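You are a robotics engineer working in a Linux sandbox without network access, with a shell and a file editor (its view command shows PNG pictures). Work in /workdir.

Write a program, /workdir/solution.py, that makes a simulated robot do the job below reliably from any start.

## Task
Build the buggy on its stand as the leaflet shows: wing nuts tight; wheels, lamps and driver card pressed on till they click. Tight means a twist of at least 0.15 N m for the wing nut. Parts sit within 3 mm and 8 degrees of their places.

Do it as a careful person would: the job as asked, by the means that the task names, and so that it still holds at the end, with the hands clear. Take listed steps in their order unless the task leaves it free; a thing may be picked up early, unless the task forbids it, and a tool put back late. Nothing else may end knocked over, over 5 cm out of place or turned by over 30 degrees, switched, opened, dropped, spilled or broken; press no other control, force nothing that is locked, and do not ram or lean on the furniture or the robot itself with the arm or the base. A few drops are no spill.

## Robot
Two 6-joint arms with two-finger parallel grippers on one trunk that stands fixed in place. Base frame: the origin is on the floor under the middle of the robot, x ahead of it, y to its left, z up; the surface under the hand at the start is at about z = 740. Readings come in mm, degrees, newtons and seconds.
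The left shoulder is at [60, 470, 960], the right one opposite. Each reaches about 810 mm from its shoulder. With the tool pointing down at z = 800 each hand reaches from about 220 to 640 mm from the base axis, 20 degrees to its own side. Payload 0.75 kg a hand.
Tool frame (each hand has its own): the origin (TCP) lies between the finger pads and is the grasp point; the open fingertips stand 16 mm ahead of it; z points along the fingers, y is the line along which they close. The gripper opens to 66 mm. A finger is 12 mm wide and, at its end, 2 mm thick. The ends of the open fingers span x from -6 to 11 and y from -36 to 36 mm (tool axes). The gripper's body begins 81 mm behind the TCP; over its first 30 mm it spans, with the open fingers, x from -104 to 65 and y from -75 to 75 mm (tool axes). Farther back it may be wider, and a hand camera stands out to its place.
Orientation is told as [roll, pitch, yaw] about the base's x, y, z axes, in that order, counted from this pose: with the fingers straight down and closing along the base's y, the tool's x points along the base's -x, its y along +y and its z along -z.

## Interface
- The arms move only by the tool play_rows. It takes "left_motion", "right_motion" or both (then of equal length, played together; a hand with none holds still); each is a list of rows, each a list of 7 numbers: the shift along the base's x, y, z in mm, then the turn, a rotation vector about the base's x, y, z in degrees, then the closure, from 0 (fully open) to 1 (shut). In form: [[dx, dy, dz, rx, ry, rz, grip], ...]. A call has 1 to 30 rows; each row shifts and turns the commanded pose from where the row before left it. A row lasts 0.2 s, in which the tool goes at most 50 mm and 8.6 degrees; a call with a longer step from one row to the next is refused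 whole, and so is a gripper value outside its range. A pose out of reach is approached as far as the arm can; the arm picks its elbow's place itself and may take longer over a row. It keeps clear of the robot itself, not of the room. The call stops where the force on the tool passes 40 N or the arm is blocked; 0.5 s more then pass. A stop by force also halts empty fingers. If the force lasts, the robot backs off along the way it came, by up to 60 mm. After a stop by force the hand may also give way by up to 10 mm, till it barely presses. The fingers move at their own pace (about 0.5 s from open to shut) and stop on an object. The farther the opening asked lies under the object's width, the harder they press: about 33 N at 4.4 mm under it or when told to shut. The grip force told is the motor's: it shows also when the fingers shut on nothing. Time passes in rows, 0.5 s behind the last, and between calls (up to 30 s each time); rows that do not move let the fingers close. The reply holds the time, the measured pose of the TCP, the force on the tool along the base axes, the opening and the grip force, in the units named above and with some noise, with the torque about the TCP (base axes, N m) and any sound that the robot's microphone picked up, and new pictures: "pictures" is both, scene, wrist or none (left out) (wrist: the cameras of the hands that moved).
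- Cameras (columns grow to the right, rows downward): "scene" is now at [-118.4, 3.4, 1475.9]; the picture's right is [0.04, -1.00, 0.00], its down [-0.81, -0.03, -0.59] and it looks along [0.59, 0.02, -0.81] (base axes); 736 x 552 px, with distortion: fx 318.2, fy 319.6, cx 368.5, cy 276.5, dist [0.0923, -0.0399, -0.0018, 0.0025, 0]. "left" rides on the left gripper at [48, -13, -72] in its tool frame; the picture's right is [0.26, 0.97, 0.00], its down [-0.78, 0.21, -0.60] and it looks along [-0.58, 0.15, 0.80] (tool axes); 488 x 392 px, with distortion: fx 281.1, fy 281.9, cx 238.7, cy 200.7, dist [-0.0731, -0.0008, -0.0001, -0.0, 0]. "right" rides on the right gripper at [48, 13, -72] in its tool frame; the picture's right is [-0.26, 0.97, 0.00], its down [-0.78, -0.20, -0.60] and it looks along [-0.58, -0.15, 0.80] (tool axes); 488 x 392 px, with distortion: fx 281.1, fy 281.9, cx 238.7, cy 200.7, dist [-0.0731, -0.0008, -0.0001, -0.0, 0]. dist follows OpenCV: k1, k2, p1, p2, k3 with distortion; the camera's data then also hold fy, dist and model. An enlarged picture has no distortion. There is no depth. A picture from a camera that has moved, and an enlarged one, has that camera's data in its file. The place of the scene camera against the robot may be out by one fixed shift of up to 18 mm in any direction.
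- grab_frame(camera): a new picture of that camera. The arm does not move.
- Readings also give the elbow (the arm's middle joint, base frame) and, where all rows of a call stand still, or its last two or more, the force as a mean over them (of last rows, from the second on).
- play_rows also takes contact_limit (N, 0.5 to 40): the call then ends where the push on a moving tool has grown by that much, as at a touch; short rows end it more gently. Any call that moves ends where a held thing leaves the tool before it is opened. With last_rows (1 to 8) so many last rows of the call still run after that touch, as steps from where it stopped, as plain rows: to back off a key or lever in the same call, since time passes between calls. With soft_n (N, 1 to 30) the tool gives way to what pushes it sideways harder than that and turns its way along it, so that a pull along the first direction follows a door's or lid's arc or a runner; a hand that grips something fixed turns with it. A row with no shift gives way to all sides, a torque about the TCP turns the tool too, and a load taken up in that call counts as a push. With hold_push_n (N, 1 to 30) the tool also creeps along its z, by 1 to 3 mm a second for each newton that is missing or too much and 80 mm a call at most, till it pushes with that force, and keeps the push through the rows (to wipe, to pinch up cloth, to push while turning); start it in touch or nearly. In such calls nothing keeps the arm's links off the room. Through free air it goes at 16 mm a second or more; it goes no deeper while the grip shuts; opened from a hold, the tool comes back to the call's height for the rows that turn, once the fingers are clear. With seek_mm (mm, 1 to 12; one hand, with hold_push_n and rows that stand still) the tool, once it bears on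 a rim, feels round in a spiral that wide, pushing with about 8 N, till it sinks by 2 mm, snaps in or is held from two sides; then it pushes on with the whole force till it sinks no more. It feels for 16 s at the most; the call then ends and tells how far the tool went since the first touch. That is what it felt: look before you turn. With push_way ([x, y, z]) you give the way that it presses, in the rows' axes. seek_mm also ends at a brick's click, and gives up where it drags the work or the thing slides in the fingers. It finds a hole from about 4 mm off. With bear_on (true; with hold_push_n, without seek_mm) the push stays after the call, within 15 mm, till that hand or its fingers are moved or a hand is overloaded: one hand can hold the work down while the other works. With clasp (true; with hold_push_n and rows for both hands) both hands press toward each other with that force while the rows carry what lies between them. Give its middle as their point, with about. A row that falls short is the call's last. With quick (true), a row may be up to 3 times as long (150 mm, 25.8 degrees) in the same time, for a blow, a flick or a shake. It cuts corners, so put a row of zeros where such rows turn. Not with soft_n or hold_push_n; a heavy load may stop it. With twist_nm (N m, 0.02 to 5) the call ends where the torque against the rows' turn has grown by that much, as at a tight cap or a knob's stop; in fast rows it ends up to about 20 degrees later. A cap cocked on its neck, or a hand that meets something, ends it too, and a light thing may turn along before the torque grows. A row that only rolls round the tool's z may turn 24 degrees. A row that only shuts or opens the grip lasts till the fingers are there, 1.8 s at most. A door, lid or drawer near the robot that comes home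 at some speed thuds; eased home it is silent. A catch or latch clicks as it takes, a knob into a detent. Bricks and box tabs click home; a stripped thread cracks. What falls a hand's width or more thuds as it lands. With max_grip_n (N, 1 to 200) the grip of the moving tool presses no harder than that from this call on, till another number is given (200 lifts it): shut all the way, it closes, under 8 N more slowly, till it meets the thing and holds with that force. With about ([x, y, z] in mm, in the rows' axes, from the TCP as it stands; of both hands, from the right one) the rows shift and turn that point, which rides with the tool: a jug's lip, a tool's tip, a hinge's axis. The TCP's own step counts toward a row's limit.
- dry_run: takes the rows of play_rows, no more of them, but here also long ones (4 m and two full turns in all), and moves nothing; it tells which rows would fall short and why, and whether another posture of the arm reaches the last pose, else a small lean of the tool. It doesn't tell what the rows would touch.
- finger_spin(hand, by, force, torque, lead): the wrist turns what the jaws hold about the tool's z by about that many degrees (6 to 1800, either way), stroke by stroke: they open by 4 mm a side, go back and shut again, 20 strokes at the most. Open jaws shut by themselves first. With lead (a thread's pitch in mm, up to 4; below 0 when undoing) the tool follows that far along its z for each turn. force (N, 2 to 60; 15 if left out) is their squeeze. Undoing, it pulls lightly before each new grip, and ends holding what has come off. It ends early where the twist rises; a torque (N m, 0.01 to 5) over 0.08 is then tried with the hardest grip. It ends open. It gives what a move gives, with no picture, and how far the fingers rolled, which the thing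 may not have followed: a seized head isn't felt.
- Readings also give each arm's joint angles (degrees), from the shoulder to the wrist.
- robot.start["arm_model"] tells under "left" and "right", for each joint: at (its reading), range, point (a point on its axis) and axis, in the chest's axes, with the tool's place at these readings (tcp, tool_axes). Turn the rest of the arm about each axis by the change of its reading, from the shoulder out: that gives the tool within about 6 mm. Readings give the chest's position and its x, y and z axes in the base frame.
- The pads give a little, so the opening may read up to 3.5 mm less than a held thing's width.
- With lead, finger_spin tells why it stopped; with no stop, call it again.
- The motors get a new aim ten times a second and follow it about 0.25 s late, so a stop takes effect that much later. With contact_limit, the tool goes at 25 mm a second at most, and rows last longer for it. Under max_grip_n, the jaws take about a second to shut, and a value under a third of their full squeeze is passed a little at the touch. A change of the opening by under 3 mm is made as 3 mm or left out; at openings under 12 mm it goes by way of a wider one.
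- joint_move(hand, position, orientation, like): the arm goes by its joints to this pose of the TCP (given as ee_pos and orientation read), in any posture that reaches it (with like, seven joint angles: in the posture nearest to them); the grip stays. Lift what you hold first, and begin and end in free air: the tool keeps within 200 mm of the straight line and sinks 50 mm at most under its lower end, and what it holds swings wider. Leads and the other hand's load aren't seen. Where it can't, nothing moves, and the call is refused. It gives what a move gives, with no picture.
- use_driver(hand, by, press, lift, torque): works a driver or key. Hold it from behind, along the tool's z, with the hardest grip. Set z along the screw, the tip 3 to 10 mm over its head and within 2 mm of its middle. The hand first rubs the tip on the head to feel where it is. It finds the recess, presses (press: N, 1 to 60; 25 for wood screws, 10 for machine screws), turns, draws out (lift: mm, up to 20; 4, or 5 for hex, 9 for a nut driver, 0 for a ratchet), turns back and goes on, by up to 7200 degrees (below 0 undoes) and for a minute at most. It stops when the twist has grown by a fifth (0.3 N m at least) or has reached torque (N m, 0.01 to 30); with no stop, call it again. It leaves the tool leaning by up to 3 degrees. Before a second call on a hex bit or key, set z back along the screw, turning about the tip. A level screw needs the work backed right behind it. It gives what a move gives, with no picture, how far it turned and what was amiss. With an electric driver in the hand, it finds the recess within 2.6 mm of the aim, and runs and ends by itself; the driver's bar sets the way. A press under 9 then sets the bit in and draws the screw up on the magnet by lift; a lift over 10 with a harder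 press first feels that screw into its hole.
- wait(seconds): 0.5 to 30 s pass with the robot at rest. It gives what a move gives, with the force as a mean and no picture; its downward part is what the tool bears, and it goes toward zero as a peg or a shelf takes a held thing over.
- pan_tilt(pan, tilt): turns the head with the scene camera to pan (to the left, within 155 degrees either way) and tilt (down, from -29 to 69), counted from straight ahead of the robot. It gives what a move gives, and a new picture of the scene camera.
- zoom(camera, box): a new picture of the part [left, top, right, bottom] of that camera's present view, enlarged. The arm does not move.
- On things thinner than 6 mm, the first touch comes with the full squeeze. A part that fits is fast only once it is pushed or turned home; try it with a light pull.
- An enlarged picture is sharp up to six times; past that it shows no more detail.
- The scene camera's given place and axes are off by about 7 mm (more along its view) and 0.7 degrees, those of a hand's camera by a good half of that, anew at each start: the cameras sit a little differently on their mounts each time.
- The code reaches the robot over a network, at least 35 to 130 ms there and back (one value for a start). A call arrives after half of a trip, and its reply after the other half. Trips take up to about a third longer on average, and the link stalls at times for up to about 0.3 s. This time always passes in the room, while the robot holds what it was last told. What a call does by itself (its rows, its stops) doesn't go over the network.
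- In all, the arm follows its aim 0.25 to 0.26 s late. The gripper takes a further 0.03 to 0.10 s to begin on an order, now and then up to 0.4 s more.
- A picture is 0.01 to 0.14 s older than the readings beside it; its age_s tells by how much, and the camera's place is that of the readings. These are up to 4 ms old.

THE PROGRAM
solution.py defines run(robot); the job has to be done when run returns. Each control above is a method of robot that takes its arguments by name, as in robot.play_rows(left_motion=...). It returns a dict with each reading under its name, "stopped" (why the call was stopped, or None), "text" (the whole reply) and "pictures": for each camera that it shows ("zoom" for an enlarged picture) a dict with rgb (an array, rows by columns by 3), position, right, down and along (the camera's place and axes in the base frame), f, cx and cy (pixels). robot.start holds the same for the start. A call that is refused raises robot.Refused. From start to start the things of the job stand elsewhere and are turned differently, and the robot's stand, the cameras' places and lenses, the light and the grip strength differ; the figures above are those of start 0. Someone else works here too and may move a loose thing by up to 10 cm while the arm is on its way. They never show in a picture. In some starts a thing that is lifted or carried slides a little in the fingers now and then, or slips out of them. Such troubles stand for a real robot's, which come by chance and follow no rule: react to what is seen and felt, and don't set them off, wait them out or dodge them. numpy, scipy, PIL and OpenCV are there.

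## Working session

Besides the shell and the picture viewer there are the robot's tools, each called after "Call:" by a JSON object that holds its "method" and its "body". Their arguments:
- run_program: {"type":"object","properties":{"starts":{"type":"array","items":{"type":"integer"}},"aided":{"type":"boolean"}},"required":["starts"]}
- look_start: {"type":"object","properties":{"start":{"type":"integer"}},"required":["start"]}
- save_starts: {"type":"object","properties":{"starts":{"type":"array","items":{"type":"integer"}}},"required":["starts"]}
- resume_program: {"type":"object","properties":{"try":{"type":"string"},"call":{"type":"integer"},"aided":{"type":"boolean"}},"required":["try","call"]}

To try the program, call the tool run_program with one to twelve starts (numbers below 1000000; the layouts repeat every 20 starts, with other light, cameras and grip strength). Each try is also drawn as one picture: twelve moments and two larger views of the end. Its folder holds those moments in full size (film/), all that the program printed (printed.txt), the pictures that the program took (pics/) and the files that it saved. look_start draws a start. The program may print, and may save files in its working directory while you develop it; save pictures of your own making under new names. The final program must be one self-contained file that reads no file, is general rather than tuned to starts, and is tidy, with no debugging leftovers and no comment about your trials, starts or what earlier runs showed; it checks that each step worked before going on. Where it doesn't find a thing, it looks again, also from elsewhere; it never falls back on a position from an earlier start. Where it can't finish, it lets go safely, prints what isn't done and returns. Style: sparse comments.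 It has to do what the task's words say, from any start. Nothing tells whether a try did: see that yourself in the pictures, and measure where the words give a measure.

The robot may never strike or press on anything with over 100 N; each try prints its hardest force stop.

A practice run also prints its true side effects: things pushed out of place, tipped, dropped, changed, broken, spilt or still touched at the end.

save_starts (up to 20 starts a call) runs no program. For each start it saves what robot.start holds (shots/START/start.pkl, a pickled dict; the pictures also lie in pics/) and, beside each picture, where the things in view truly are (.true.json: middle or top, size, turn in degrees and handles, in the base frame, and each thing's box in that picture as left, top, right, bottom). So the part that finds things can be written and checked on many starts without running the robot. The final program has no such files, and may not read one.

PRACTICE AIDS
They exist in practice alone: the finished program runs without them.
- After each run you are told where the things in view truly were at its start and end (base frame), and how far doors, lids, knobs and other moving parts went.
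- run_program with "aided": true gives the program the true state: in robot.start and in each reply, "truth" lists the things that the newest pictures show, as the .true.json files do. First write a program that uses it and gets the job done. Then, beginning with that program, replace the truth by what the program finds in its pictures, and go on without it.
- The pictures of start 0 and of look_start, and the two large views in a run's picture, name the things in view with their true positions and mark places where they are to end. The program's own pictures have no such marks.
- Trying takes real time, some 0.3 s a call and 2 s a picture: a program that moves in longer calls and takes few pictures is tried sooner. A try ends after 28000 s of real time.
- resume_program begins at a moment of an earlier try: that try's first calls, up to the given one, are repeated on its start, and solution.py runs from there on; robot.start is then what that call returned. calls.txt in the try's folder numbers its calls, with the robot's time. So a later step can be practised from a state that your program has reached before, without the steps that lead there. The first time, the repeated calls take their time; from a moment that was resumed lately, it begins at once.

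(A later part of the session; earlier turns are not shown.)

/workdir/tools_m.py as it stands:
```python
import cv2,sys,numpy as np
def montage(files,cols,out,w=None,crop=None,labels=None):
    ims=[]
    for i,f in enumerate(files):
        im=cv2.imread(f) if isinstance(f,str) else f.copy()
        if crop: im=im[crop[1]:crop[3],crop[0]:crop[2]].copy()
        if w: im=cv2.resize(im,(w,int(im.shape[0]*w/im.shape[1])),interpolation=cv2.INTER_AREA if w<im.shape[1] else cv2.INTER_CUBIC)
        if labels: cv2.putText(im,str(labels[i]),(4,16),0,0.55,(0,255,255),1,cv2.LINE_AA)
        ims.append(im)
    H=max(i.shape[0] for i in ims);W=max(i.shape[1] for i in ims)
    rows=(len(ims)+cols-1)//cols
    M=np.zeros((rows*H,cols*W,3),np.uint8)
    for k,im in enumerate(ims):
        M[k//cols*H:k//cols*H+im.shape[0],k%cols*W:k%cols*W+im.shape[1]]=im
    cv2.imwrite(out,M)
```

```bash
cd /workdir; cat src/75_cell.py src/80_skills.py; sed -n 1,208p src/30_vision.py
```

```text
# ---------------------------------------------------------------- the workplace

KINDS = [MOTOR, WHEEL, BAR, CARD, LAMP, MAST, BATTERY, BUMPER, NUT]


class Cell:
    """The robot, and what is known of the things before it."""

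    def __init__(self, robot):
        self.robot, self.bearings, self.chassis, self.table = robot, None, ON_STAND, np.eye(4)
        self.parts, self.seats, self.clicks = [], make_seats(), 0
        self.failures, self.ghosts, self.landmark, self.rng = [], [], None, np.random.default_rng(0)
        self.arms = [Arm(self, 'left', 1, robot.start), Arm(self, 'right', -1, robot.start)]

    def call(self, name, **args):
        try:
            reply = getattr(self.robot, name)(**args)
        except self.robot.Refused as refusal:
            dev.count(None)  #dev
            raise Trouble(f'{name} was refused: {refusal}')
        dev.count(reply)  #dev
        self.clicks += any(word in str(reply.get('heard')) for word in ('snap', 'click'))
        if 'left_ee_pos' in reply:
            self.reply = reply  #dev
            for arm in self.arms:
                arm.hear(reply)
                if reply['stopped']:
                    # Any stop makes both arms aim at where they are.
                    arm.aim, arm.synced, arm.braced = arm.read, False, None
        return reply

    def other(self, arm):
        return self.arms[arm is self.arms[0]]

    def fixed(self):
        return [(BOARD, np.eye(4)), (CHASSIS, self.chassis)]

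    def things(self, but=None):
        held = [but] + [arm.part for arm in self.arms]
        return self.fixed() + [(p.kind.shape, p.T) for p in self.parts if p not in held] + [(TABLE_TOP, self.table)]

    def obstacles(self, but=None):
        return self.things(but) + [(ROOM, self.table), (TRUNK, inv(self.bearings.board()))]

    def loose(self, kind):
        return [p for p in self.parts if p.kind is kind and not p.seat]

    def overview(self):
        """A sharp view of the whole board from the head, with both arms out of the way."""
        for arm in self.arms:
            if not arm.parked:
                arm.park()
        for pan, tilt in ((3, 48), (-8, 42), (12, 54)):
            pic = self.call('pan_tilt', pan=pan, tilt=tilt)['pictures']['scene']
            whole = View(pic)
            board = mat_pose(whole)
            if board is not None:
                break
        else:
            raise Trouble('the mat is not to be seen')
        rows = (-225 + np.clip(self.table[0, 3], 0, 35), -9), (215 + max(self.table[0, 3] - 50, 0), 90)
        uv = whole.project(apply(board, [(x, y, z) for x, z in rows for y in (-560, 580)]))[0]
        lo, hi = np.maximum(uv.min(0), 0), np.minimum(uv.max(0), (whole.w, whole.h))
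        size = vec(4 / 3, 1) * max(hi[1] - lo[1], (hi[0] - lo[0]) / 3.8)
        boxes = [np.r_[x, lo[1], x + size[0], min(lo[1] + size[1], whole.h)] for x in np.linspace(lo[0], hi[0] - size[0], 3)]
        view = mosaic([self.call('zoom', camera='scene', box=[int(n) for n in b])['pictures']['zoom'] for b in boxes])
        camera, view.T = view.T, inv(board) @ view.T
        for prior in (spread(6, (0.8, 0.8, 0.6)), spread(2, 0.3)):
            view.T = inv(track(view, self.fixed(), [], vec(0, 0, 0), prior, 900).M) @ view.T
        self.notice(camera @ inv(view.T))
        return view

    def notice(self, board):
        """Takes in where the head sees the board, which may have slid since it last did."""
        if self.bearings is None:
            self.bearings = Bearings(board)
        elif norm(between(self.landmark[0], board) * (1, 1, 0, 0, 0, 4)) > 4:
            dev.note('BOARD SLID', between(self.landmark[0], board))  #dev
            self.bearings.shift(board @ inv(self.landmark[0]) @ self.landmark[1])
            behind = motion(between(np.eye(4), inv(board) @ self.landmark[0]) * (1, 1, 0, 0, 0, 1), vec(0, 0, 0))
            self.table = behind @ self.table
            for part in self.parts:
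                if (abs(part.centre[:2]) > MAT).any():
                    part.T = behind @ part.T
        self.landmark = board, self.bearings.board()

    def slid(self, shift):
        self.landmark = self.landmark[0], self.bearings.board()
        self.notice(self.landmark[0] @ pose(shift))

    def lacking(self, kind):
        return sum(s.kind is kind and not s.part for s in self.seats) - len(self.loose(kind))

    def perched(self, part):
        """Whether a part is thought to lie on the chassis, where the head cannot tell it."""
        over = (abs(apply(inv(self.chassis), part.centre)[:2]) < CHASSIS.hi[:2]).all()
        return over and all(norm(part.centre - p) > 12 for kind, p in self.ghosts if kind is part.kind)

    def survey(self):
        """Finds the loose parts anew."""
        view = self.overview()
        before, self.parts = self.parts, [p for p in self.parts if p.seat or self.perched(p)]
        finder = Finder(view, self.things(), vec(0, 0, 0), 750)
        for kind in filter(self.lacking, KINDS):
            ghosts = [p for k, p in self.ghosts if k is kind]
            found = finder.find(kind, self.lacking(kind), ghosts)
            if 0 < len(found) < self.lacking(kind):
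                found += finder.find(kind, self.lacking(kind) - len(found), ghosts)
            # A part that the head does not see well may still lie where a hand saw it.
            ranked = [(p.sure, p) for p in found] + [(Part.SURE * (p.sure == 1), p) for p in before if p.kind is kind and not p.seat]
            for _, part in sorted(ranked, key=lambda r: -r[0]):
                if self.lacking(kind) and all(norm(part.centre - p) > 12 for p in ghosts + [p.centre for p in self.parts]):
                    self.parts.append(part)
        dev.note('survey', [(n, round(s, 2)) for n, s in getattr(finder, 'last', [])], 'LACKING', [k.name for k in KINDS if self.lacking(k)])  #dev
        dev.snap(view, self.things()[2:], self.fixed(), 'survey')  #dev

    def sweep(self):
        """Looks over the board with the hands' cameras for the parts that the head does not see well."""
        for part in [p for p in self.parts if not p.seat and p.sure < Part.SURE]:
            if not inspect(self, self.arms, part):
                self.parts.remove(part)
        for arm in self.arms[::-1]:
            for x, y in ((-150, 150), (-150, 390), (60, 440), (90, 220), (-20, 300), (120, 40)):
                point = vec(x, y * arm.side, 0) + self.rng.uniform(-25, 25, 3) * (1, 1, 0)
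                T = self.vantage(arm, point, 250)[0] if any(map(self.lacking, KINDS)) else None
                if T is not None:
                    arm.travel(T)
                    view = arm.look()
                    finder = Finder(view, self.things() + arm.body(), point, 190)
                    for kind in filter(self.lacking, KINDS):
                        for part in finder.find(kind, self.lacking(kind), least=0.55):
                            self.parts += [part] * follow_part(self, arm, view, part, 1, 3)
                    dev.note('sweep', point, [(n, round(s, 2)) for n, s in getattr(finder, 'last', [])])  #dev
                    dev.snap(view, self.things()[2:], self.fixed() + arm.body(), 'sweep')  #dev
        if any(map(self.lacking, KINDS)):
            self.ghosts = []

    def vantage(self, arm, point, far):
        """An easy tool pose from which the hand's camera sees a point at that distance, and its cost."""
        towards = point - inv(arm.board)[:3] @ vec(60, 470 * arm.side, 960, 1)
        bearing, sight = math.atan2(towards[1], towards[0]) / RAD, unit(TIP + Z * 25 - arm.mount[:3, 3])
        found = []
        for yaw in (bearing, bearing - 45, bearing + 45):
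            for lean in (0, 15, 30, 45, 60):
                for roll in (0, 45, -45, 90, -90, 160):
                    R = about_z(yaw) @ about_y(-lean) @ DOWN @ about_z(roll)
                    T = pose(point - R @ (arm.mount[:3, 3] + sight * far), R)
                    found.append((float(strain(arm, T)) + norm(between(arm.tool, T)[3:]) / 150, len(found), T))
        for cost, _, T in sorted(found):
            if np.isfinite(cost) and hand_room(T, WIDE, self.obstacles(), 0, 20) > 15:
                return T, cost
        return None, np.inf

    def orient(self, arm):
        """Lets an arm find its bearings by the chassis."""
        for far in (260, 200, 320):
            T = self.vantage(arm, apply(self.chassis, vec(-40, 0, 0)), far)[0]
            if T is not None:
                arm.travel(T)
                if arm.look().sure and arm.look().sure:
                    return
        raise Trouble(f'the {arm.name} hand does not see the chassis')
# ---------------------------------------------------------------- taking and leaving parts

def follow_part(cell, arm, view, part, shift, turn, search=0):
    """Refines the pose of a part that lies free, and looks for it as far round as `search`. Returns whether it is seen."""
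    kind, around = part.kind, cell.things(part) + arm.body()
    finder = Finder(view, around, part.centre, search)
    layers = finder.layers(kind)

    def flat(T):
        return max(R[2, :3] @ T[2, :3] for R in kind.rests) > math.cos(5 * RAD)

    def refine(T, shift, turn, handicap):
        prior = leeway(kind, flat(T), shift, turn)
        fit = track(view, [(kind.shape, T)], around, apply(T, kind.shape.centre), prior, 300)
        score = fit.quality + 0.6 * min(0.5, finder.match(layers, *finder.stencil(kind, fit.M @ T)))
        dev.note('part', kind.name, between(part.T, fit.M @ T), fit.quality, fit.points, handicap, flat(T), score)  #dev
        return (score - handicap) * (fit.points > 20), fit.M @ T

    fits = [refine(part.T, shift, turn, 0)]
    if search and fits[0][0] < 0.85:
        fits += [refine(shifted(part.T, about_z(yaw) @ X * 8), shift, turn, 0.03) for yaw in range(0, 360, 60)]
    if search and max(f[0] for f in fits) < 1.05:
        for T in [finder.judge(kind, layers, part.T)[1]] + [found.T for found in finder.find(kind, 1)]:
            near = norm(apply(T, kind.shape.centre) - part.centre) < 25 and kind.turn(part.T, T) < 100
            handicap = (0.03 if near else 0.1) + 0.12 * (flat(part.T) and not flat(T))
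            fits += [refine(T, size, 3 * size, handicap) for size in (1, 3)]
    score, T = max(fits, key=lambda f: f[0])
    dev.snap(view, [(kind.shape, T)], around, 'part')  #dev
    if score > 0.7:
        part.T, part.sure = T, 1
    return score > 0.7


def inspect(cell, arms, part):
    """Looks for a part from a little way off. Returns whether it is there."""
    (T, _), arm = min(((cell.vantage(arm, part.centre, 220), arm) for arm in arms), key=lambda v: v[0][1])
    if T is not None:
        arm.travel(T)
        if follow_part(cell, arm, arm.look(), part, 3, 8, 150):
            return True
    cell.ghosts.append((part.kind, part.centre))
    return False


def regain(cell, arm, part):
    """Finds a part that should lie before the hand."""
    if not follow_part(cell, arm, arm.look(), part, 3, 8, 120) and not inspect(cell, [arm], part):
        raise Trouble(f'the {part.kind.name} is not where it was')


def follow_load(cell, arm, view, doubt=0.7):
    """Refines the pose of the part in the hand, which may have slid since it was taken. Returns whether it is seen there."""
    kind, tool, fits = arm.part.kind, arm.tool, []
    tip = apply(tool, TIP)
    sight = unit(tip - view.T[:3, 3])
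    for size, handicap in ((doubt, 0), (4, 0.07)):
        prior = spread((size, 0.3, size), vec(1, 3, 0.6) * size, tool[:3, :3])
        # A part's size in the picture tells its distance poorly.
        prior[:3] -= 0.5 * np.outer(sight, sight) @ prior[:3]
        fit = track(view, [(kind.shape, tool @ inv(arm.taken))], cell.things() + arm.body()[:2], tip, prior, 300)
        grasp = arm.taken @ inv(tool) @ inv(fit.M) @ tool
        slid = norm(between(inv(arm.taken), inv(grasp), TIP) * (1, 1, 1, 0.3, 0.3, 0.3))
        dev.note('load', between(inv(arm.taken), inv(grasp), TIP), fit.quality, fit.points, slid)  #dev
        if fit.quality > (0.55 if handicap else 0.33) and fit.points > 20:
            fits.append((fit.quality - handicap, grasp, grasp if handicap else arm.taken))
            if fit.quality > 0.7 and slid < 2 * size:
                break
    if fits:
        arm.grasp, arm.taken = max(fits, key=lambda f: f[0])[1:]
    return bool(fits)


def fit_chassis(cell, arm, view, prior):
    movers = [(CHASSIS, cell.chassis)] + [(p.kind.shape, p.T) for p in cell.parts if p.seat and p.kind in (MOTOR, BAR)]
    around = [(shape, T) for shape, T in cell.things() if not any(T is U for _, U in movers)] + arm.body()
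    fit = track(view, movers, around, ON_STAND[:3, 3], prior, 600)
    dev.note('chassis', between(ON_STAND, fit.M @ cell.chassis), fit.quality, fit.points)  #dev
    return fit


def follow_chassis(cell, arm, view):
    """The chassis has a little play on its stand. Returns its pose as this view shows it."""
    fit = fit_chassis(cell, arm, view, spread((0.5, 0.5, 0.25), (0.15, 0.15, 0.7)))
    if fit.quality < 0.3:
        return cell.chassis
    seen = fit.M @ cell.chassis
    play = vec(0.6, 0.6, 0, 0, 0, 1.8)
    kept = motion(np.clip(between(ON_STAND, seen), -play, play), ON_STAND[:3, 3]) @ ON_STAND
    for part in cell.parts:
        if part.seat:
            part.T = kept @ inv(cell.chassis) @ part.T
    cell.chassis = kept
    return seen


def goals_of(cell, seat):
    goal = shifted(cell.chassis @ seat.T, -seat.way * seat.drop)
    return [goal @ pose(R=R) for R in turns(Z, 15, 180 if seat.kind is NUT else 1)]


def make_plan(cell, part, seat, arm=None, near=None):
    """The first leg of a part's way to its seat or, with no seat, to a free spot on the mat."""
    def shun(arm, T, node):
        cost = sum(6 for a, U in cell.failures if a is arm and norm(between(T, U) * (1, 1, 1, 0.3, 0.3, 0.3)) < 8)
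        return cost + (0 if near is None or node else min(1.5, norm(between(near, T)) / 15))

    arms, things = [arm, cell.other(arm)] if arm else cell.arms, cell.obstacles(part)
    ends = (goals_of(cell, seat), seat.way, seat.travel - seat.drop) if seat else (free_spots(part.kind, things, part.centre),)
    for spare in (1.0, HELD):
        leg = Planner(part.kind, arms, things, arm and (arm.grasp, arm.width), shun, spare).plan(part.T, *ends)
        if leg:
            return leg
    return None


def pick(cell, part, seat, leg):
    """Takes a part in the way that suits its seat. Returns the leg that it has begun."""
    for _ in range(5):
        if leg is None:
            break
        arm, take, grasp = leg.arm, leg.take, inv(part.T) @ leg.take.T
        dev.note('leg', part.kind.name, arm.name, leg.cost, leg.last, 'lean', angle(take.T[:3, 2], -Z), 'open', take.opening, take.back)  #dev
        arm.closure = 1 - take.opening / WIDE
        over = shifted(take.T, take.back * 28 + Z * 8)
        if norm(between(arm.tool, over)) > 12:
            arm.travel(over)
        regain(cell, arm, part)
        there, T = norm(between(arm.tool, over)) < 40, part.T @ grasp
        if norm(between(take.T, T)) < 8 and not there:
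            # The part is there, but hidden from a hand that comes this way.
            cell.failures.append((arm, take.T))
        elif norm(between(take.T, T)) < 8:
            for spare in (1.0, HELD):
                leg.take = stance(arm, T, leg.width, [(part.kind.shape, part.T)], cell.obstacles(part), spare=spare)
                if leg.take and leg.take.cost < take.cost + 1.5:
                    pinch(cell, arm, part, leg)
                    return leg
        leg = make_plan(cell, part, seat, near=take.T)
        if leg and leg.arm is arm and norm(between(take.T, leg.take.T)) < 14 and there:
            pinch(cell, arm, part, leg)
            return leg
    raise Trouble(f'there is no way to take the {part.kind.name}')


def close_on(cell, arm, part, leg):
    take, grasp = leg.take, inv(part.T) @ leg.take.T
    arm.closure = 1 - take.opening / WIDE
    arm.glide(shifted(take.T, take.back * 22), shifted(take.T, take.back * 9))
    if not follow_part(cell, arm, arm.look(), part, 1.2, 3):
        cell.failures.append((arm, take.T))
        raise Trouble(f'the {part.kind.name} is not where it was')
    T = part.T @ grasp
    arm.glide(shifted(T, take.back * 1.5), pace=4)
    placed = arm.settle(T, take.back) < 3.5
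    dev.note('pinch off', between(T, arm.tool))  #dev
    off = apply(inv(T), apply(arm.tool, TIP)) - TIP
    if placed:
        arm.grip(0)
    dev.note('width', arm.opening, leg.width)  #dev
    if not leg.width - 4.5 < arm.opening < leg.width + 2.5:
        arm.grip(take.opening)
        arm.glide(shifted(arm.tool, take.back * 30))
        cell.failures.append((arm, take.T))
        raise Trouble(f'the {part.kind.name} was not caught')
    arm.part, arm.width, part.sure = part, leg.width, 0
    arm.grasp = arm.taken = grasp @ pose(off * (1, 0, 1)) @ inv(leg.skew)


def pinch(cell, arm, part, leg):
    close_on(cell, arm, part, leg)
    lifted, things = shifted(arm.tool, Z * (18 if part.kind is MAST else 8)), cell.obstacles()
    up = max((Z, leg.take.back), key=lambda way: min(hand_room(shifted(lifted, way * d), leg.width, things, 1, 2) for d in (7, 14, 22)))
    arm.glide(lifted, shifted(lifted, up * 22), pace=8)
    view = arm.look()
    follow_load(cell, arm, view, 1.3)
    arm.taken = arm.grasp
    dev.snap(view, arm.body()[2:], cell.things() + arm.body()[:2], 'held')  #dev


def let_go(arm, stance):
    arm.part = None
    arm.grip(stance.opening)
    arm.glide(shifted(arm.tool, stance.back * 8), shifted(arm.tool, stance.back * 30), pace=8)


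def set_down(cell, arm, to, stance):
    part = arm.part
    arm.travel(shifted(to, Z * 22) @ arm.grasp)
    follow_load(cell, arm, arm.look())
    arm.glide(shifted(to, Z * 6) @ arm.grasp, shifted(to, Z * -0.5) @ arm.grasp, pace=5)
    part.T = settle(part.kind, arm.load, cell.things(part))[0]
    let_go(arm, stance)
    regain(cell, arm, part)


def put_aside(cell, arm):
    """Lays the part in the hand on a free spot, or else back where it was taken."""
    part, things = arm.part, cell.obstacles(arm.part)
    leg = Planner(part.kind, [arm], things, (arm.grasp, arm.width)).plan(part.T, free_spots(part.kind, things, part.centre))
    if leg:
        return set_down(cell, arm, leg.to, leg.leave)
    return set_down(cell, arm, part.T, Stance(None, min(arm.width + 10, WIDE), Z, 0))
# ---------------------------------------------------------------- vision

# Brightness counts for less than hue, so that shadows make weak edges.
TONE = np.array([[0.29, 0.29, 0.29], [0.71, 0.0, -0.71], [-0.41, 0.82, -0.41]])
BLACK = 14.0


def camera_pose(pic):
    u, _, vt = np.linalg.svd(np.array([pic['right'], pic['down'], pic['along']], float).T)
    return pose(pic['position'], u @ vt)


class View:
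    """A picture without distortion, and the pose T of its camera."""

    def __init__(self, pic, T=None):
        rgb = np.ascontiguousarray(pic['rgb'])
        self.h, self.w = rgb.shape[:2]
        self.f, self.c = float(pic['f']), vec(pic['cx'], pic['cy'])
        self.valid = np.ones((self.h, self.w), np.uint8)
        if pic.get('dist') is not None:
            K = np.array([[self.f, 0, self.c[0]], [0, pic.get('fy', self.f), self.c[1]], [0, 0, 1]])
            new = np.array([[self.f, 0, self.c[0]], [0, self.f, self.c[1]], [0, 0, 1]])
            maps = cv2.initUndistortRectifyMap(K, vec(*pic['dist']), None, new, (self.w, self.h), cv2.CV_32FC1)
            rgb = cv2.remap(rgb, *maps, cv2.INTER_CUBIC, borderMode=cv2.BORDER_REPLICATE)
            self.valid = cv2.remap(self.valid, *maps, cv2.INTER_NEAREST)
        self.rgb = rgb
        self.smooth = cv2.GaussianBlur(rgb.astype(np.float32), (0, 0), 0.8)
        self.T = camera_pose(pic) if T is None else T

    def project(self, P):
        Q = (np.asarray(P, float) - self.T[:3, 3]) @ self.T[:3, :3]
        return Q[..., :2] * self.f / np.maximum(Q[..., 2:], 1e-3) + self.c, Q[..., 2]

    def rays(self, uv):
        D = np.c_[(np.atleast_2d(uv) - self.c) / self.f, np.ones(len(np.atleast_2d(uv)))]
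        return D / np.linalg.norm(D, axis=1)[:, None] @ self.T[:3, :3].T

    def on_level(self, uv, z):
        D = self.rays(uv)
        return self.T[:3, 3] + D * ((z - self.T[2, 3]) / D[:, 2])[:, None]

    def inside(self, uv, margin=0):
        return ((uv >= margin) & (uv <= vec(self.w, self.h) - 1 - margin)).all(-1)

    def sample(self, uv):
        uv = np.asarray(uv, np.float32)
        return cv2.remap(self.smooth, uv[..., 0], uv[..., 1], cv2.INTER_LINEAR, borderMode=cv2.BORDER_REPLICATE)


class Edges:
    """Visible edge points of the movers in a view, and how well each fits at every sideways offset."""

    def __init__(self, view, movers, others, reach, count):
        self.view, self.n = view, 0
        eye = view.T[:3, 3]
        rows = []
        for k, (s, T) in enumerate(movers):
            to = apply(inv(T), eye) - s.a
            f1, f2 = (to * s.n1).sum(1) > 0, (to * s.n2).sum(1) > 0
            i = np.nonzero(np.where(s.smooth, f1 != f2, f1 | f2))[0]
            rows.append(np.c_[apply(T, s.a[i]), apply(T, s.b[i]), s.trust[i], s.line[i], np.full(len(i), k), i])
        E = np.concatenate(rows)
        (ua, za), (ub, zb) = view.project(E[:, :3]), view.project(E[:, 3:6])
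        keep = (za > 15) & (zb > 15) & (view.inside(ua) | view.inside(ub) | view.inside((ua + ub) / 2))
        E, along = E[keep], (ub - ua)[keep]
        length = np.linalg.norm(along, axis=1)
        share = length * np.where(E[:, 7], 0.5, 1.0)
        if share.sum() < 30:
            return
        ends = np.cumsum(share)
        gap = max(2.5, ends[-1] / (2 * count))
        at = np.arange(gap / 2, ends[-1], gap)
        i = np.searchsorted(ends, at)
        part = 1 - (ends[i] - at) / share[i]
        E, tangent = E[i], along[i] / length[i, None]
        P = E[:, :3] + (E[:, 3:6] - E[:, :3]) * part[:, None]
        uv, depth = view.project(P)
        normal = tangent[:, ::-1] * (1, -1)
        line = E[:, 7] > 0
        off = np.where(line, 3.0, 1.3)[:, None] * normal
        dist, colour, who = cast(movers + others, eye, view.rays(np.r_[uv, uv - off, uv + off]))
        n = len(P)
        tone = np.log(colour + BLACK) @ TONE.T
        expect = tone[2 * n:] - tone[n:2 * n]
        strength = np.linalg.norm(expect, axis=1)
        own = (who[n:2 * n] == E[:, 8]) | (who[2 * n:] == E[:, 8])
        shiny = np.array([s.shiny for s, _ in movers])[E[:, 8].astype(int)]
        keep = view.inside(uv, 3) & own & (dist[:n] > np.linalg.norm(P - eye, axis=1) - 0.4)
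        keep &= np.where(line, (strength < 0.05) & (depth < 2.2 * view.f), (strength > 0.1) | shiny)
        keep[keep] = view.valid[uv[keep, 1].astype(int), uv[keep, 0].astype(int)] > 0
        self.n = int(keep.sum())
        if not self.n:
            return
        self.P, self.uv, self.normal, self.line = P[keep], uv[keep], normal[keep], line[keep]
        self.owner, self.edge, self.part = E[keep, 8].astype(int), E[keep, 9].astype(int), part[keep]
        self.reach = reach
        self.shiny = shiny[keep]
        strength[keep] = np.where(self.shiny, np.where(who[n:2 * n] == who[2 * n:], 0.4, 0.55)[keep], strength[keep])
        self.weight = E[keep, 6] * np.where(self.line, 0.8, np.minimum(1, strength[keep] / 0.55) ** 2)
        self.rate(tangent[keep], expect[keep], strength[keep], depth[keep])

    def rate(self, tangent, expect, strength, depth):
        steps = np.arange(-self.reach - 4, self.reach + 5)
        grid = self.uv[:, None] + steps[:, None] * self.normal[:, None]
        rgb = sum(self.view.sample(grid + t * tangent[:, None]) for t in (-1.5, 0, 1.5)) / 3 + BLACK
        way = expect / np.maximum(strength, 1e-6)[:, None]
        log = np.log(rgb)
        jump = (log[:, 6:-2] - log[:, 2:-6]) @ TONE.T
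        good = np.einsum('nsc,nc->ns', jump, way)
        size = np.linalg.norm(jump, axis=2) + 1e-6
        score = np.minimum(1, np.maximum(good, 0) / np.clip(0.45 * strength, 0.1, 0.5)[:, None]) * (good / size) ** 2
        mix = (way @ TONE)[:, None] / (rgb[:, 6:-2] + rgb[:, 2:-6])
        d = rgb[:, 2:] - rgb[:, :-2]
        left, mid, right = [(d[:, 2 + j:d.shape[1] - 4 + j] * mix).sum(2) for j in range(3)]
        if self.shiny.any():
            # Bare metal may look bright or dark.
            score[self.shiny] = np.minimum(1, size[self.shiny] / 0.4)
            slope = np.linalg.norm((d / (rgb[:, 2:] + rgb[:, :-2]) ** 0.5)[self.shiny] @ TONE.T, axis=2)
            left[self.shiny], mid[self.shiny], right[self.shiny] = [slope[:, 2 + j:slope.shape[1] - 4 + j] for j in range(3)]
        if self.line.any():
            grey = log[self.line] @ vec(0.45, 0.4, 0.15)
            m = grey.shape[1]
            wide = (self.view.f / depth[self.line] > 3)[:, None]
            rise = np.where(wide, grey[:, 4:-4] - np.maximum(grey[:, :-8], grey[:, 8:]),
                            grey[:, 4:-4] - np.maximum(grey[:, 2:-6], grey[:, 6:-2]))
            score[self.line] = np.clip((rise - 0.008) / 0.04, 0, 1)
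            left[self.line], mid[self.line], right[self.line] = [grey[:, 3 + j:m - 5 + j] for j in range(3)]
        peak = (mid >= left) & (mid > right) & self.view.inside(grid[:, 4:-4], 1)
        self.score = np.where(peak, score, 0).astype(np.float32)
        self.offset = steps[4:-4] + np.clip(0.5 * (right - left) / np.maximum(2 * mid - left - right, 1e-9), -0.5, 0.5)

    def slopes(self):
        """Sideways picture motion of each point, in pixels for a shift along the world's axes."""
        v = self.view
        Q = (self.P - v.T[:3, 3]) @ v.T[:3, :3]
        return np.c_[self.normal, -(self.normal * Q[:, :2]).sum(1) / Q[:, 2]] * (v.f / Q[:, 2:]) @ v.T[:3, :3].T

    def jacobian(self, about):
        g = self.slopes()
        return np.c_[g, np.cross(self.P - about, g) * RAD]


def search(score, weight, J, start, rng):
    """The best of many guesses z (in prior deviations) for edges that move by J (z - start)."""
    reach = score.shape[1] // 2
    rows = np.arange(len(J))[:, None] * (2 * reach + 3)
    scale = np.sqrt((J ** 2).sum(1) @ weight / weight.sum())
    best, size = start[None], np.eye(6)
    _, sv, vt = np.linalg.svd(J * np.sqrt(weight / weight.sum())[:, None], full_matrices=False)
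    for blur, guesses in ((max(scale / 4, 1.5), 1500), (max(scale / 8, 1.2), 900), (max(scale / 16, 1.0), 900), (1.0, 600)):
        k = np.exp(-0.5 * (np.arange(-reach, reach + 1)[:, None] - np.arange(-reach, reach + 1)) ** 2 / blur ** 2)
        soft = np.minimum(score @ k.astype(np.float32), 1)
        soft = np.pad((soft - soft.mean(1, keepdims=True)) * weight[:, None].astype(np.float32), ((0, 0), (1, 1))).ravel()
        for _ in range(2):
            z = np.r_[best, best[rng.integers(len(best), size=guesses)] + rng.normal(size=(guesses, 6)) @ size]
            at = np.clip(np.rint(J @ (z - start).T), -reach - 1, reach + 1).astype(int) + reach + 1
            value = soft[rows + at].sum(0) / weight.sum() - 0.004 * (z ** 2).sum(1)
            best = z[np.argsort(-value)[:12]]
            size = np.minimum(0.7, 0.8 * blur / np.maximum(sv, 1e-9))[:, None] * vt
    return best[0]


class Fit:
    def __init__(self, M, quality=0.0, points=0, cov=None):
        self.M, self.quality, self.points, self.cov = M, quality, points, cov


def track(view, movers, others, about, prior, count=500, z=np.zeros(6), more=()):
    """The motion M of the movers that best lays their edges on the view, and on `more` pairs of a view and movers.

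    The prior is the root of a covariance.
    """
    rng = np.random.default_rng(0)
    fit = Fit(np.eye(4), cov=prior @ prior.T)
    for stage in range(3):
        d = prior @ z
        M = motion(d, about)
        reach = 6
        if stage == 0:
            eye = view.T[:3, 3]
            far = max(40.0, min(norm(apply(T, s.centre) - eye) for s, T in movers))
            arm = min(max(norm(apply(T, s.centre) - about) + s.radius for s, T in movers), far)
            sway = np.abs(prior[:3]).max() + np.abs(prior[3:]).max() * RAD * arm
            reach = int(np.clip(3 * sway * view.f / far, 8, 90))
        found = [Edges(v, [(s, M @ T) for s, T in things], others, reach, count) for v, things in [(view, movers), *more]]
        found = [e for e in found if e.n]
        if sum(e.n for e in found) < 12:
            return fit
        J = np.concatenate([e.jacobian(about + d[:3]) for e in found]) @ prior
        score, offset, weight = [np.concatenate([getattr(e, k) for e in found]) for k in ('score', 'offset', 'weight')]
        start = z.copy()
        if stage == 0:
            z = search(score, weight, J, start, rng)
        rows = np.arange(len(J))
        for width in ((3.0, 2.0, 1.5), (2.5, 1.5, 1.0, 1.0), (1.2, 0.9, 0.8))[stage]:
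            miss = offset - (J @ (z - start))[:, None]
            pull = score * np.exp(-0.5 * (miss / width) ** 2)
            pick = pull.argmax(1)
            w = pull[rows, pick] * weight
            # Errors of neighbouring points are alike, so many points count as few.
            w = w * min(1.0, 60 / max(w.sum(), 1e-6)) / 0.6 ** 2
            H = J.T @ (J * w[:, None]) + np.eye(6)
            z = z + np.linalg.solve(H, J.T @ (w * miss[rows, pick]) - z)
        met = (score * np.exp(-0.5 * (miss / 1.5) ** 2)).max(1)
        fit = Fit(motion(prior @ z, about), float(met @ weight / weight.sum()), float(weight.sum()),
                  prior @ np.linalg.inv(H) @ prior.T)
    return fit
```

```bash
cd /workdir; sed -n 55,125p runs/045_start50/log.txt | cut -c1-220
```

```text
59 91s load [0.1 0.2 -0.2 -1.4 0.8 -0.4] 0.51 285.20 0.58
63 96s look left [0.1 -0.1 0.2 0.0 0.1 -0.1] [0.5 0.4 0.4 0.1 0.1 0.1] 0.50 201.99 0
63 96s part bumper [0.2 -0.2 0.1 -0.1 -0.1 -0.2] 0.64 239.12 0 True 0.94
63 96s part bumper [0.2 -0.2 0.2 -0.2 -0.1 -0.2] 0.64 239.35 0.03 True 0.94
63 96s part bumper [0.2 -0.2 0.2 -0.2 -0.1 -0.2] 0.64 239.35 0.03 True 0.94
63 96s part bumper [0.2 -0.2 0.2 -0.2 0.3 179.8] 0.64 240.12 0.03 True 0.94
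63 96s part bumper [0.2 -0.2 0.2 -0.2 0.3 179.8] 0.64 240.12 0.03 True 0.94
63 96s slide [-68.9 0.0 0.0] left 0.50 lean 22.00 56 [-0.8 0.0 0.6]
65 102s look left [-2.8 0.7 3.0 -0.1 -0.2 0.2] [1.5 1.3 1.1 0.3 0.3 0.2] 0.67 257.42 0
67 103s look left [0.2 0.1 0.0 0.0 0.0 0.0] [0.4 0.4 0.4 0.1 0.1 0.1] 0.69 226.38 0
70 106s hold off [0.3 0.2 0.6 0.1 0.1 -0.3] w 39.90
71 110s slid [-43.5 10.0 -0.9 0.2 -1.0 1.3] w 39.90 F [13.0 -10.8 -4.8]
72 112s slid [-67.7 2.6 -0.5 0.2 -0.7 2.2] w 39.90 F [9.5 -0.3 -5.4]
75 115s BOARD SLID [-67.7 2.3 0.1 0.0 0.0 0.0]
80 121s BOARD SLID [0.3 3.2 -0.3 -0.0 0.0 1.7]
80 121s survey [('motor', 0.84), ('motor', 0.8), ('motor', 0.8), ('motor', 0.77), ('wheel', 0.78), ('wheel', 0.76), ('wheel', 0.73), ('wheel', 0.71), ('clamp bar', 0.76), ('clamp bar', 0.76), ('_', 0.75), ('_', 0.62), ('
82 136s look left [1.6 -1.6 -2.9 0.1 0.1 -0.2] [4.4 4.6 0.8 0.2 0.2 0.9] 0.59 418.41 0
83 136s look left [-0.1 0.1 -0.4 -0.0 -0.0 -0.0] [0.6 0.5 0.4 0.1 0.1 0.1] 0.58 416.42 0
86 144s look right [-1.2 1.9 -0.5 -0.1 -0.1 0.3] [1.3 1.2 0.8 0.2 0.2 0.3] 0.59 347.18 0
87 144s look right [-0.3 0.1 -0.2 -0.0 -0.1 0.0] [0.6 0.4 0.4 0.1 0.1 0.1] 0.61 345.26 0
87 144s CHECKPOINT DONE near real 270
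87 144s leg motor left 0.79 True lean 22.50 open 34.70 [0.0 0.0 1.0]
91 156s look left [3.9 7.6 -3.2 0.0 -0.2 0.7] [4.2 3.5 0.8 0.3 0.3 0.6] 0.67 309.25 4
91 156s part motor [-0.8 6.7 -0.0 -0.0 -0.0 3.8] 0.09 144.92 0 True 0.15
91 156s part motor [7.5 6.8 -0.0 0.0 -0.0 3.4] 0.05 148.10 0.03 True 0.11
91 156s part motor [-1.3 6.7 0.0 -0.0 -0.0 3.2] 0.09 143.78 0.03 True 0.15
91 156s part motor [-0.6 6.7 -0.0 -0.0 0.0 3.5] 0.09 144.89 0.03 True 0.15
91 156s part motor [-5.9 0.7 -0.0 0.0 0.0 2.9] 0.03 148.28 0.03 True 0.06
91 156s part motor [-1.8 -8.0 0.0 -0.0 -0.0 1.7] 0.04 143.79 0.03 True 0.07
91 156s part motor [1.7 -3.0 0.0 -0.0 0.0 10.3] 0.03 152.31 0.03 True 0.06
91 156s part motor [16.4 19.6 0.1 -0.0 -0.0 -0.3] 0.35 148.23 0.03 True 0.46
91 156s part motor [20.4 19.6 0.0 -0.0 -0.0 -0.3] 0.76 138.10 0.03 True 0.88
91 156s leg motor left 2.31 True lean 22.50 open 34.70 [0.0 0.0 1.0]
93 162s look left [-0.1 0.2 -0.2 -0.0 -0.0 0.0] [0.4 0.5 0.3 0.1 0.1 0.1] 0.69 311.44 0
93 162s part motor [0.2 -0.1 -0.0 -0.1 0.0 0.2] 0.77 141.59 0 True 0.91
93 162s part motor [4.3 -0.2 -0.0 -0.2 0.0 0.1] 0.32 143.87 0.03 True 0.47
93 162s part motor [0.2 -0.1 -0.1 -0.2 0.0 0.1] 0.78 141.07 0.03 True 0.92
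95 165s look left [0.5 -0.3 -0.6 0.1 -0.1 0.0] [0.4 0.4 0.4 0.1 0.1 0.1] 0.74 333.45 0
95 165s part motor [-0.0 0.0 -0.1 -0.1 0.0 0.0] 0.82 181.50 0 True 0.95
97 167s pinch off [-0.7 0.2 -0.5 -0.1 0.2 0.2]
98 168s width 17.80 18.70
100 169s look left [-0.5 0.2 -0.1 0.0 0.0 0.0] [0.5 0.5 0.4 0.1 0.1 0.1] 0.69 288.81 0
100 169s load [-1.0 0.2 -0.0 -0.6 0.2 -0.3] 0.82 189.01 1.03
103 172s look left [-3.6 -20.1 -5.8 0.4 0.3 -0.1] [8.2 8.3 0.8 0.2 0.2 1.6] 0.45 239.68 7
103 172s load [0.3 0.1 -0.3 -0.8 -0.4 -0.5] 0.59 164.73 0.54
103 172s load [0.4 0.0 -0.5 -0.3 -0.9 -0.3] 0.59 165.34 0.73
103 172s chassis [0.1 0.0 0.1 -0.1 -0.1 0.2] 0.28 372.83
103 172s    seen aside [-8.4 -20.9 0.0] h [17.1 18.1] turn [-0.6 1.0 -0.6] F [-5.4 9.3 1.5]
104 174s    glide aside [1.0 -2.0 0.0] h [7.8 7.5] turn [-0.8 -0.3 -0.1] F [0.0 -0.2 2.6]
106 174s look left [-20.0 0.0 -0.7 -0.0 -0.1 -0.1] [8.1 8.3 0.4 0.1 0.1 1.6] 0.70 257.77 7
106 174s load [0.1 0.0 -0.1 -0.4 0.1 -0.1] 0.62 178.17 0.17
106 174s load [0.1 0.0 -0.1 -0.8 0.3 -0.4] 0.61 184.94 0.33
106 174s chassis [0.3 -0.0 -0.1 0.0 0.0 -0.0] 0.71 405.61
106 174s    seen aside [-19.0 -1.8 0.0] h [7.3 6.4] turn [-0.3 -0.9 -0.3] F [0.0 -0.2 2.6]
107 176s    creep aside [-1.2 4.1 0.0] h [0.9 0.2] turn [0.3 -0.7 0.3] F [-7.0 11.2 2.2]
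108 177s    stroke aside [0.8 -1.1 0.0] h [0.4 -0.4] turn [0.1 -0.7 0.3] F [-9.6 11.8 4.7]
109 178s    glide aside [-2.8 -0.2 0.0] h [3.5 3.7] turn [0.2 0.2 0.1] F [-7.4 11.9 0.8]
110 179s    creep aside [-0.5 -1.3 0.0] h [2.5 2.5] turn [-0.3 -0.0 0.0] F [-5.2 7.3 2.0]
111 179s    creep aside [-0.3 -0.3 0.0] h [0.9 0.9] turn [-0.1 0.1 0.1] F [-7.1 9.1 2.0]
112 180s    stroke aside [0.9 -0.6 0.0] h [0.5 0.5] turn [-0.3 -0.0 0.0] F [-5.2 5.9 4.3]
113 182s    glide aside [-1.9 1.0 0.0] h [3.3 3.3] turn [-0.1 -0.0 0.1] F [-7.2 9.3 1.8]
114 183s    creep aside [-0.8 0.3 0.0] h [0.5 0.5] turn [0.2 0.1 0.2] F [-7.6 10.6 2.5]
115 183s    stroke aside [-0.7 0.4 0.0] h [-2.5 -2.5] turn [0.3 0.0 0.1] F [-7.4 9.4 2.3]
116 183s look left [-0.1 -0.7 -0.6 0.2 -0.2 0.0] [0.5 0.5 0.4 0.1 0.1 0.1] 0.68 249.61 0
116 183s load [0.0 -0.0 0.0 -0.5 -0.1 -0.0] 0.63 184.47 0.16
116 183s load [-0.0 -0.0 0.0 -1.0 0.1 -0.3] 0.62 188.42 0.31
116 183s chassis [0.3 0.0 0.2 0.0 -0.1 0.1] 0.68 384.56
116 183s    seen aside [-0.6 -0.1 0.0] h [-3.7 -3.5] turn [0.3 0.2 -0.1] F [-7.4 9.4 2.3]
118 184s look left [0.5 0.6 -0.3 -0.0 0.1 0.1] [0.3 0.3 0.2 0.1 0.1 0.1] 0.69 256.91 0
118 184s load [0.0 -0.1 0.0 -0.5 -0.1 0.0] 0.62 179.66 0.16
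118 184s load [0.0 -0.1 0.0 -0.8 0.0 -0.1] 0.63 183.61 0.24
```

```bash
cd /workdir; ls runs/045_start50 | head -30; sed -n 80,108p runs/045_start50/calls.txt | cut -c1-250; grep " look " runs/045_start50/log.txt | awk '$NF>1' | cut -c1-160; cat t79.py
```

```text
calls.txt
ck_118.pkl
ck_120.pkl
ck_121.pkl
ck_146.pkl
ck_148.pkl
ck_149.pkl
ck_169.pkl
ck_171.pkl
ck_172.pkl
ck_192.pkl
ck_194.pkl
ck_195.pkl
ck_222.pkl
ck_224.pkl
ck_225.pkl
ck_303.pkl
ck_305.pkl
ck_306.pkl
ck_31.pkl
ck_328.pkl
ck_330.pkl
ck_393.pkl
ck_447.pkl
ck_504.pkl
ck_542.pkl
ck_585.pkl
ck_666.pkl
ck_734.pkl
ck_87.pkl
80 121.4 s zoom
81 135.9 s play_rows
82 135.9 s zoom
83 136.0 s zoom
84 140.3 s play_rows
85 144.3 s play_rows
86 144.3 s zoom
87 144.4 s zoom
88 149.7 s play_rows
89 156.3 s play_rows
90 156.3 s zoom
91 156.4 s zoom
92 161.6 s play_rows
93 161.6 s zoom
94 164.8 s play_rows
95 164.9 s zoom
96 165.9 s play_rows
97 166.7 s play_rows
98 167.7 s play_rows
99 169.2 s play_rows
100 169.3 s zoom
101 171.9 s play_rows
102 172.0 s zoom
103 172.1 s zoom
104 174.4 s play_rows
105 174.4 s zoom
106 174.5 s zoom
107 175.8 s play_rows
108 176.6 s play_rows
91 156s look left [3.9 7.6 -3.2 0.0 -0.2 0.7] [4.2 3.5 0.8 0.3 0.3 0.6] 0.67 309.25 4
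103 172s look left [-3.6 -20.1 -5.8 0.4 0.3 -0.1] [8.2 8.3 0.8 0.2 0.2 1.6] 0.45 239.68 7
106 174s look left [-20.0 0.0 -0.7 -0.0 -0.1 -0.1] [8.1 8.3 0.4 0.1 0.1 1.6] 0.70 257.77 7
135 214s look right [13.0 20.1 -2.0 0.1 -0.3 -0.1] [8.2 8.3 1.0 0.2 0.2 1.6] 0.57 227.34 10
211 305s look left [-19.1 -1.0 -1.9 -0.0 0.0 -0.1] [8.0 8.4 0.6 0.2 0.2 1.6] 0.64 237.07 7
228 325s look left [-21.7 -17.5 3.3 0.1 -0.2 0.3] [13.7 8.1 0.6 0.2 0.2 1.6] 0.47 280.46 7
231 329s look left [-2.1 -2.9 -0.1 -0.3 0.4 -0.1] [0.7 0.6 0.5 0.1 0.2 0.2] 0.45 348.72 3
239 348s look right [-2.2 0.3 -0.7 -0.2 0.1 -0.2] [1.4 1.2 0.7 0.2 0.2 0.2] 0.17 215.45 10
242 353s look right [36.4 -0.8 0.4 -0.0 -0.1 -0.2] [13.9 10.3 1.0 0.2 0.2 1.6] 0.54 340.96 6
268 425s look right [0.8 19.8 -0.6 0.0 -0.1 0.0] [8.1 8.1 0.6 0.2 0.2 1.6] 0.58 383.88 6
274 438s look left [-8.6 4.7 0.7 0.0 -0.0 0.2] [4.7 3.8 0.7 0.2 0.2 0.6] 0.80 346.27 4
279 447s look left [-9.8 -22.3 1.8 0.1 -0.2 -0.1] [13.6 8.1 0.6 0.2 0.2 1.6] 0.51 288.96 7
294 465s look left [20.8 -0.2 2.7 -0.1 0.0 -0.1] [8.2 8.1 0.6 0.2 0.2 1.6] 0.44 259.02 10
309 483s look left [-0.4 16.1 4.5 0.1 0.1 0.3] [10.0 8.6 0.6 0.2 0.2 1.6] 0.62 512.32 6
321 500s look left [-20.1 -0.2 -4.8 0.1 -0.3 -0.3] [8.2 8.5 0.7 0.2 0.2 1.6] 0.50 256.26 6
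334 512s look left [15.7 7.3 0.0 0.0 -0.1 0.2] [8.0 8.1 0.6 0.2 0.2 1.6] 0.64 372.58 6
453 701s look left [7.0 -8.8 2.2 -0.1 -0.2 -0.1] [3.1 3.1 0.5 0.2 0.2 0.6] 0.63 290.08 5
465 721s look left [-5.8 8.2 -0.4 0.1 0.2 0.4] [3.1 3.1 0.5 0.2 0.2 0.6] 0.65 309.04 4
514 794s look left [-5.7 2.6 -0.3 -0.2 -0.1 -0.2] [3.1 3.1 0.5 0.2 0.2 0.6] 0.60 276.31 4
548 838s look left [8.1 -10.9 2.4 -0.2 -0.3 -0.1] [8.1 8.1 0.5 0.2 0.2 1.6] 0.59 237.92 6
557 855s look left [-6.2 9.9 -0.7 0.2 0.1 0.5] [8.1 8.0 0.5 0.2 0.2 1.6] 0.66 302.91 6
591 898s look left [-14.7 -1.8 -0.7 -0.2 0.1 -0.2] [8.1 8.3 0.5 0.2 0.2 1.6] 0.57 278.82 6
604 931s look left [9.9 3.2 0.9 -0.2 -0.3 0.1] [3.1 3.1 0.5 0.2 0.2 0.6] 0.61 283.82 5
737 1146s look left [3.4 -16.0 3.1 0.2 0.3 -0.1] [8.1 9.1 0.5 0.2 0.2 1.6] 0.63 139.84 6
# t79.py RUN a b [cols]: zoom pictures of the calls a..b
from lib import *
d=glob.glob('/workdir/runs/'+sys.argv[1]+'*')[0]; a,b=int(sys.argv[2]),int(sys.argv[3])
fs=sorted(glob.glob(d+'/pics/*_zoom.png'),key=lambda f:int(os.path.basename(f).split('_')[0]))
ns=[int(l.split()[0]) for l in open(d+'/calls.txt') if l.split()[-1]=='zoom'][-len(fs):]
sel=[(n,f) for n,f in zip(ns,fs) if a<=n<=b]
montage([cv2.resize(cv2.imread(f),(488,392)) for n,f in sel],int(sys.argv[4]) if len(sys.argv)>4 else 4,'/workdir/tmp/a.png',labels=['%d %s'%(n,os.path.basename(f)[:-9]) for n,f in sel]); print(len(sel))
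```

```bash
cd /workdir; for d in runs/04[0-5]_start*; do echo $d $(grep " look " $d/log.txt | wc -l) $(grep " look " $d/log.txt | awk '$NF>1' | wc -l); done; cat lib.py | head -80
```

```text
runs/040_start11 0 0
runs/040_start26 0 0
runs/040_start40 0 0
runs/040_start43 0 0
runs/041_start45 0 0
runs/042_start48 0 0
runs/043_start45 30 0
runs/044_start48 45 0
runs/045_start50 139 24
runs/045_start52 208 1
runs/045_start54 246 13
runs/045_start63 50 0
import glob,os,sys
sys.path.insert(0,'/workdir')
import dev
for _f in sorted(glob.glob('/workdir/src/*.py')):
    exec(compile(open(_f).read(),_f,'exec'))
import pickle
from tools_m import montage
np.set_printoptions(precision=2,suppress=True,linewidth=170)
def overlay(v,movers,others=(),scale=1,count=1500):
    im=cv2.resize(v.rgb[...,::-1],None,fx=scale,fy=scale,interpolation=cv2.INTER_CUBIC)
    e=Edges(v,list(movers),list(others),4,count)
    if e.n:
        met=(e.score*np.exp(-.5*(e.offset/1.5)**2)).max(1)
        for p,m in zip(e.uv,met):
            cv2.circle(im,tuple(int(round(((x+.5)*scale-.5)*16)) for x in p),12,(0,255,0) if m>.4 else (0,0,255),-1,cv2.LINE_AA,4)
    return im
def render(v,things):
    uv=np.stack(np.meshgrid(np.arange(v.w),np.arange(v.h)),-1).reshape(-1,2).astype(float)
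    return cast(things,v.T[:3,3],v.rays(uv))[1].reshape(v.h,v.w,3).astype(np.uint8)[...,::-1].copy()
def ortho(v,x0,x1,y0,y1,z,s):
    xs=np.arange(x1,x0,-1/s);ys=np.arange(y1,y0,-1/s)
    P=np.stack(np.broadcast_arrays(xs[:,None],ys[None,:],z),-1).astype(float)
    uv=v.project(P)[0].astype(np.float32)
    return cv2.remap(v.rgb[...,::-1],uv[...,0],uv[...,1],cv2.INTER_CUBIC)
def lastrun(s=None):
    return sorted(glob.glob('/workdir/runs/*_start%s'%('*' if s is None else s)))[-1]
def loadpic(f):
    import json
    d=json.load(open(f[:-4]+'.json')); d['rgb']=cv2.imread(f)[...,::-1].copy(); return d

def loadsnap(f):
    d=pickle.load(open(f,'rb'))
    v=View(dict(rgb=cv2.imdecode(d['png'],1)[...,::-1],f=d['f'],cx=d['c'][0],cy=d['c'][1]),d['T'])
    return v,[(eval(n),T) for n,T in d['movers']],[(eval(n),T) for n,T in d['others']]
def moves(run):
    out=[]
    with open(glob.glob('/workdir/runs/'+run+'*')[0]+'/moves.pkl','rb') as f:
        while True:
            try: m=pickle.load(f)
            except EOFError: return out
            m['qa']=inverse(m['side'],m['aims'])[0]; J=forward(m['side'],m['after'])[1]
            m['tau']=-(J[:3].T@m['F']/RAD/1000+J[3:].T@m['M']); m['gap']=m['qa'][-1]-m['after']; out.append(m)
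def scatter(series,w=460,h=300,title=''):
    im=np.full((h,w,3),255,np.uint8); from plot import COL
    xs=np.concatenate([s[0] for s in series]);ys=np.concatenate([s[1] for s in series])
    x0,x1,y0,y1=*np.percentile(xs,(.3,99.7)),*np.percentile(ys,(.3,99.7))
    def ticks(a,b):
        st=10**np.floor(np.log10((b-a)/2+1e-9)); st*=5 if (b-a)/st>14 else 2 if (b-a)/st>7 else 1
        return np.arange(np.ceil(a/st)*st,b,st)
    fx=lambda x:35+(x-x0)/(x1-x0+1e-9)*(w-45); fy=lambda y:h-18-(y-y0)/(y1-y0+1e-9)*(h-28)
    for y in ticks(y0,y1): cv2.line(im,(30,int(fy(y))),(w,int(fy(y))),(225,225,225)); cv2.putText(im,'%g'%round(y,3),(0,int(fy(y))+3),0,.33,(0,0,0))
    for x in ticks(x0,x1): cv2.line(im,(int(fx(x)),0),(int(fx(x)),h-14),(225,225,225)); cv2.putText(im,'%g'%round(x,3),(int(fx(x))-8,h-3),0,.33,(0,0,0))
    for k,(x,y) in enumerate(series):
        for a,b in zip(x,y): cv2.circle(im,(int(fx(a)*16),int(fy(b)*16)),24,COL[k%6],-1,cv2.LINE_AA,4)
    cv2.putText(im,title,(40,14),0,.5,(0,0,0)); return im
def ck(path):
    return dev.load('/workdir/runs/'+path,None,globals())[0]grep: runs/041_start45/log.txt: No such file or directory
grep: runs/041_start45/log.txt: No such file or directory
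grep: runs/042_start48/log.txt: No such file or directory
grep: runs/042_start48/log.txt: No such file or directory
```

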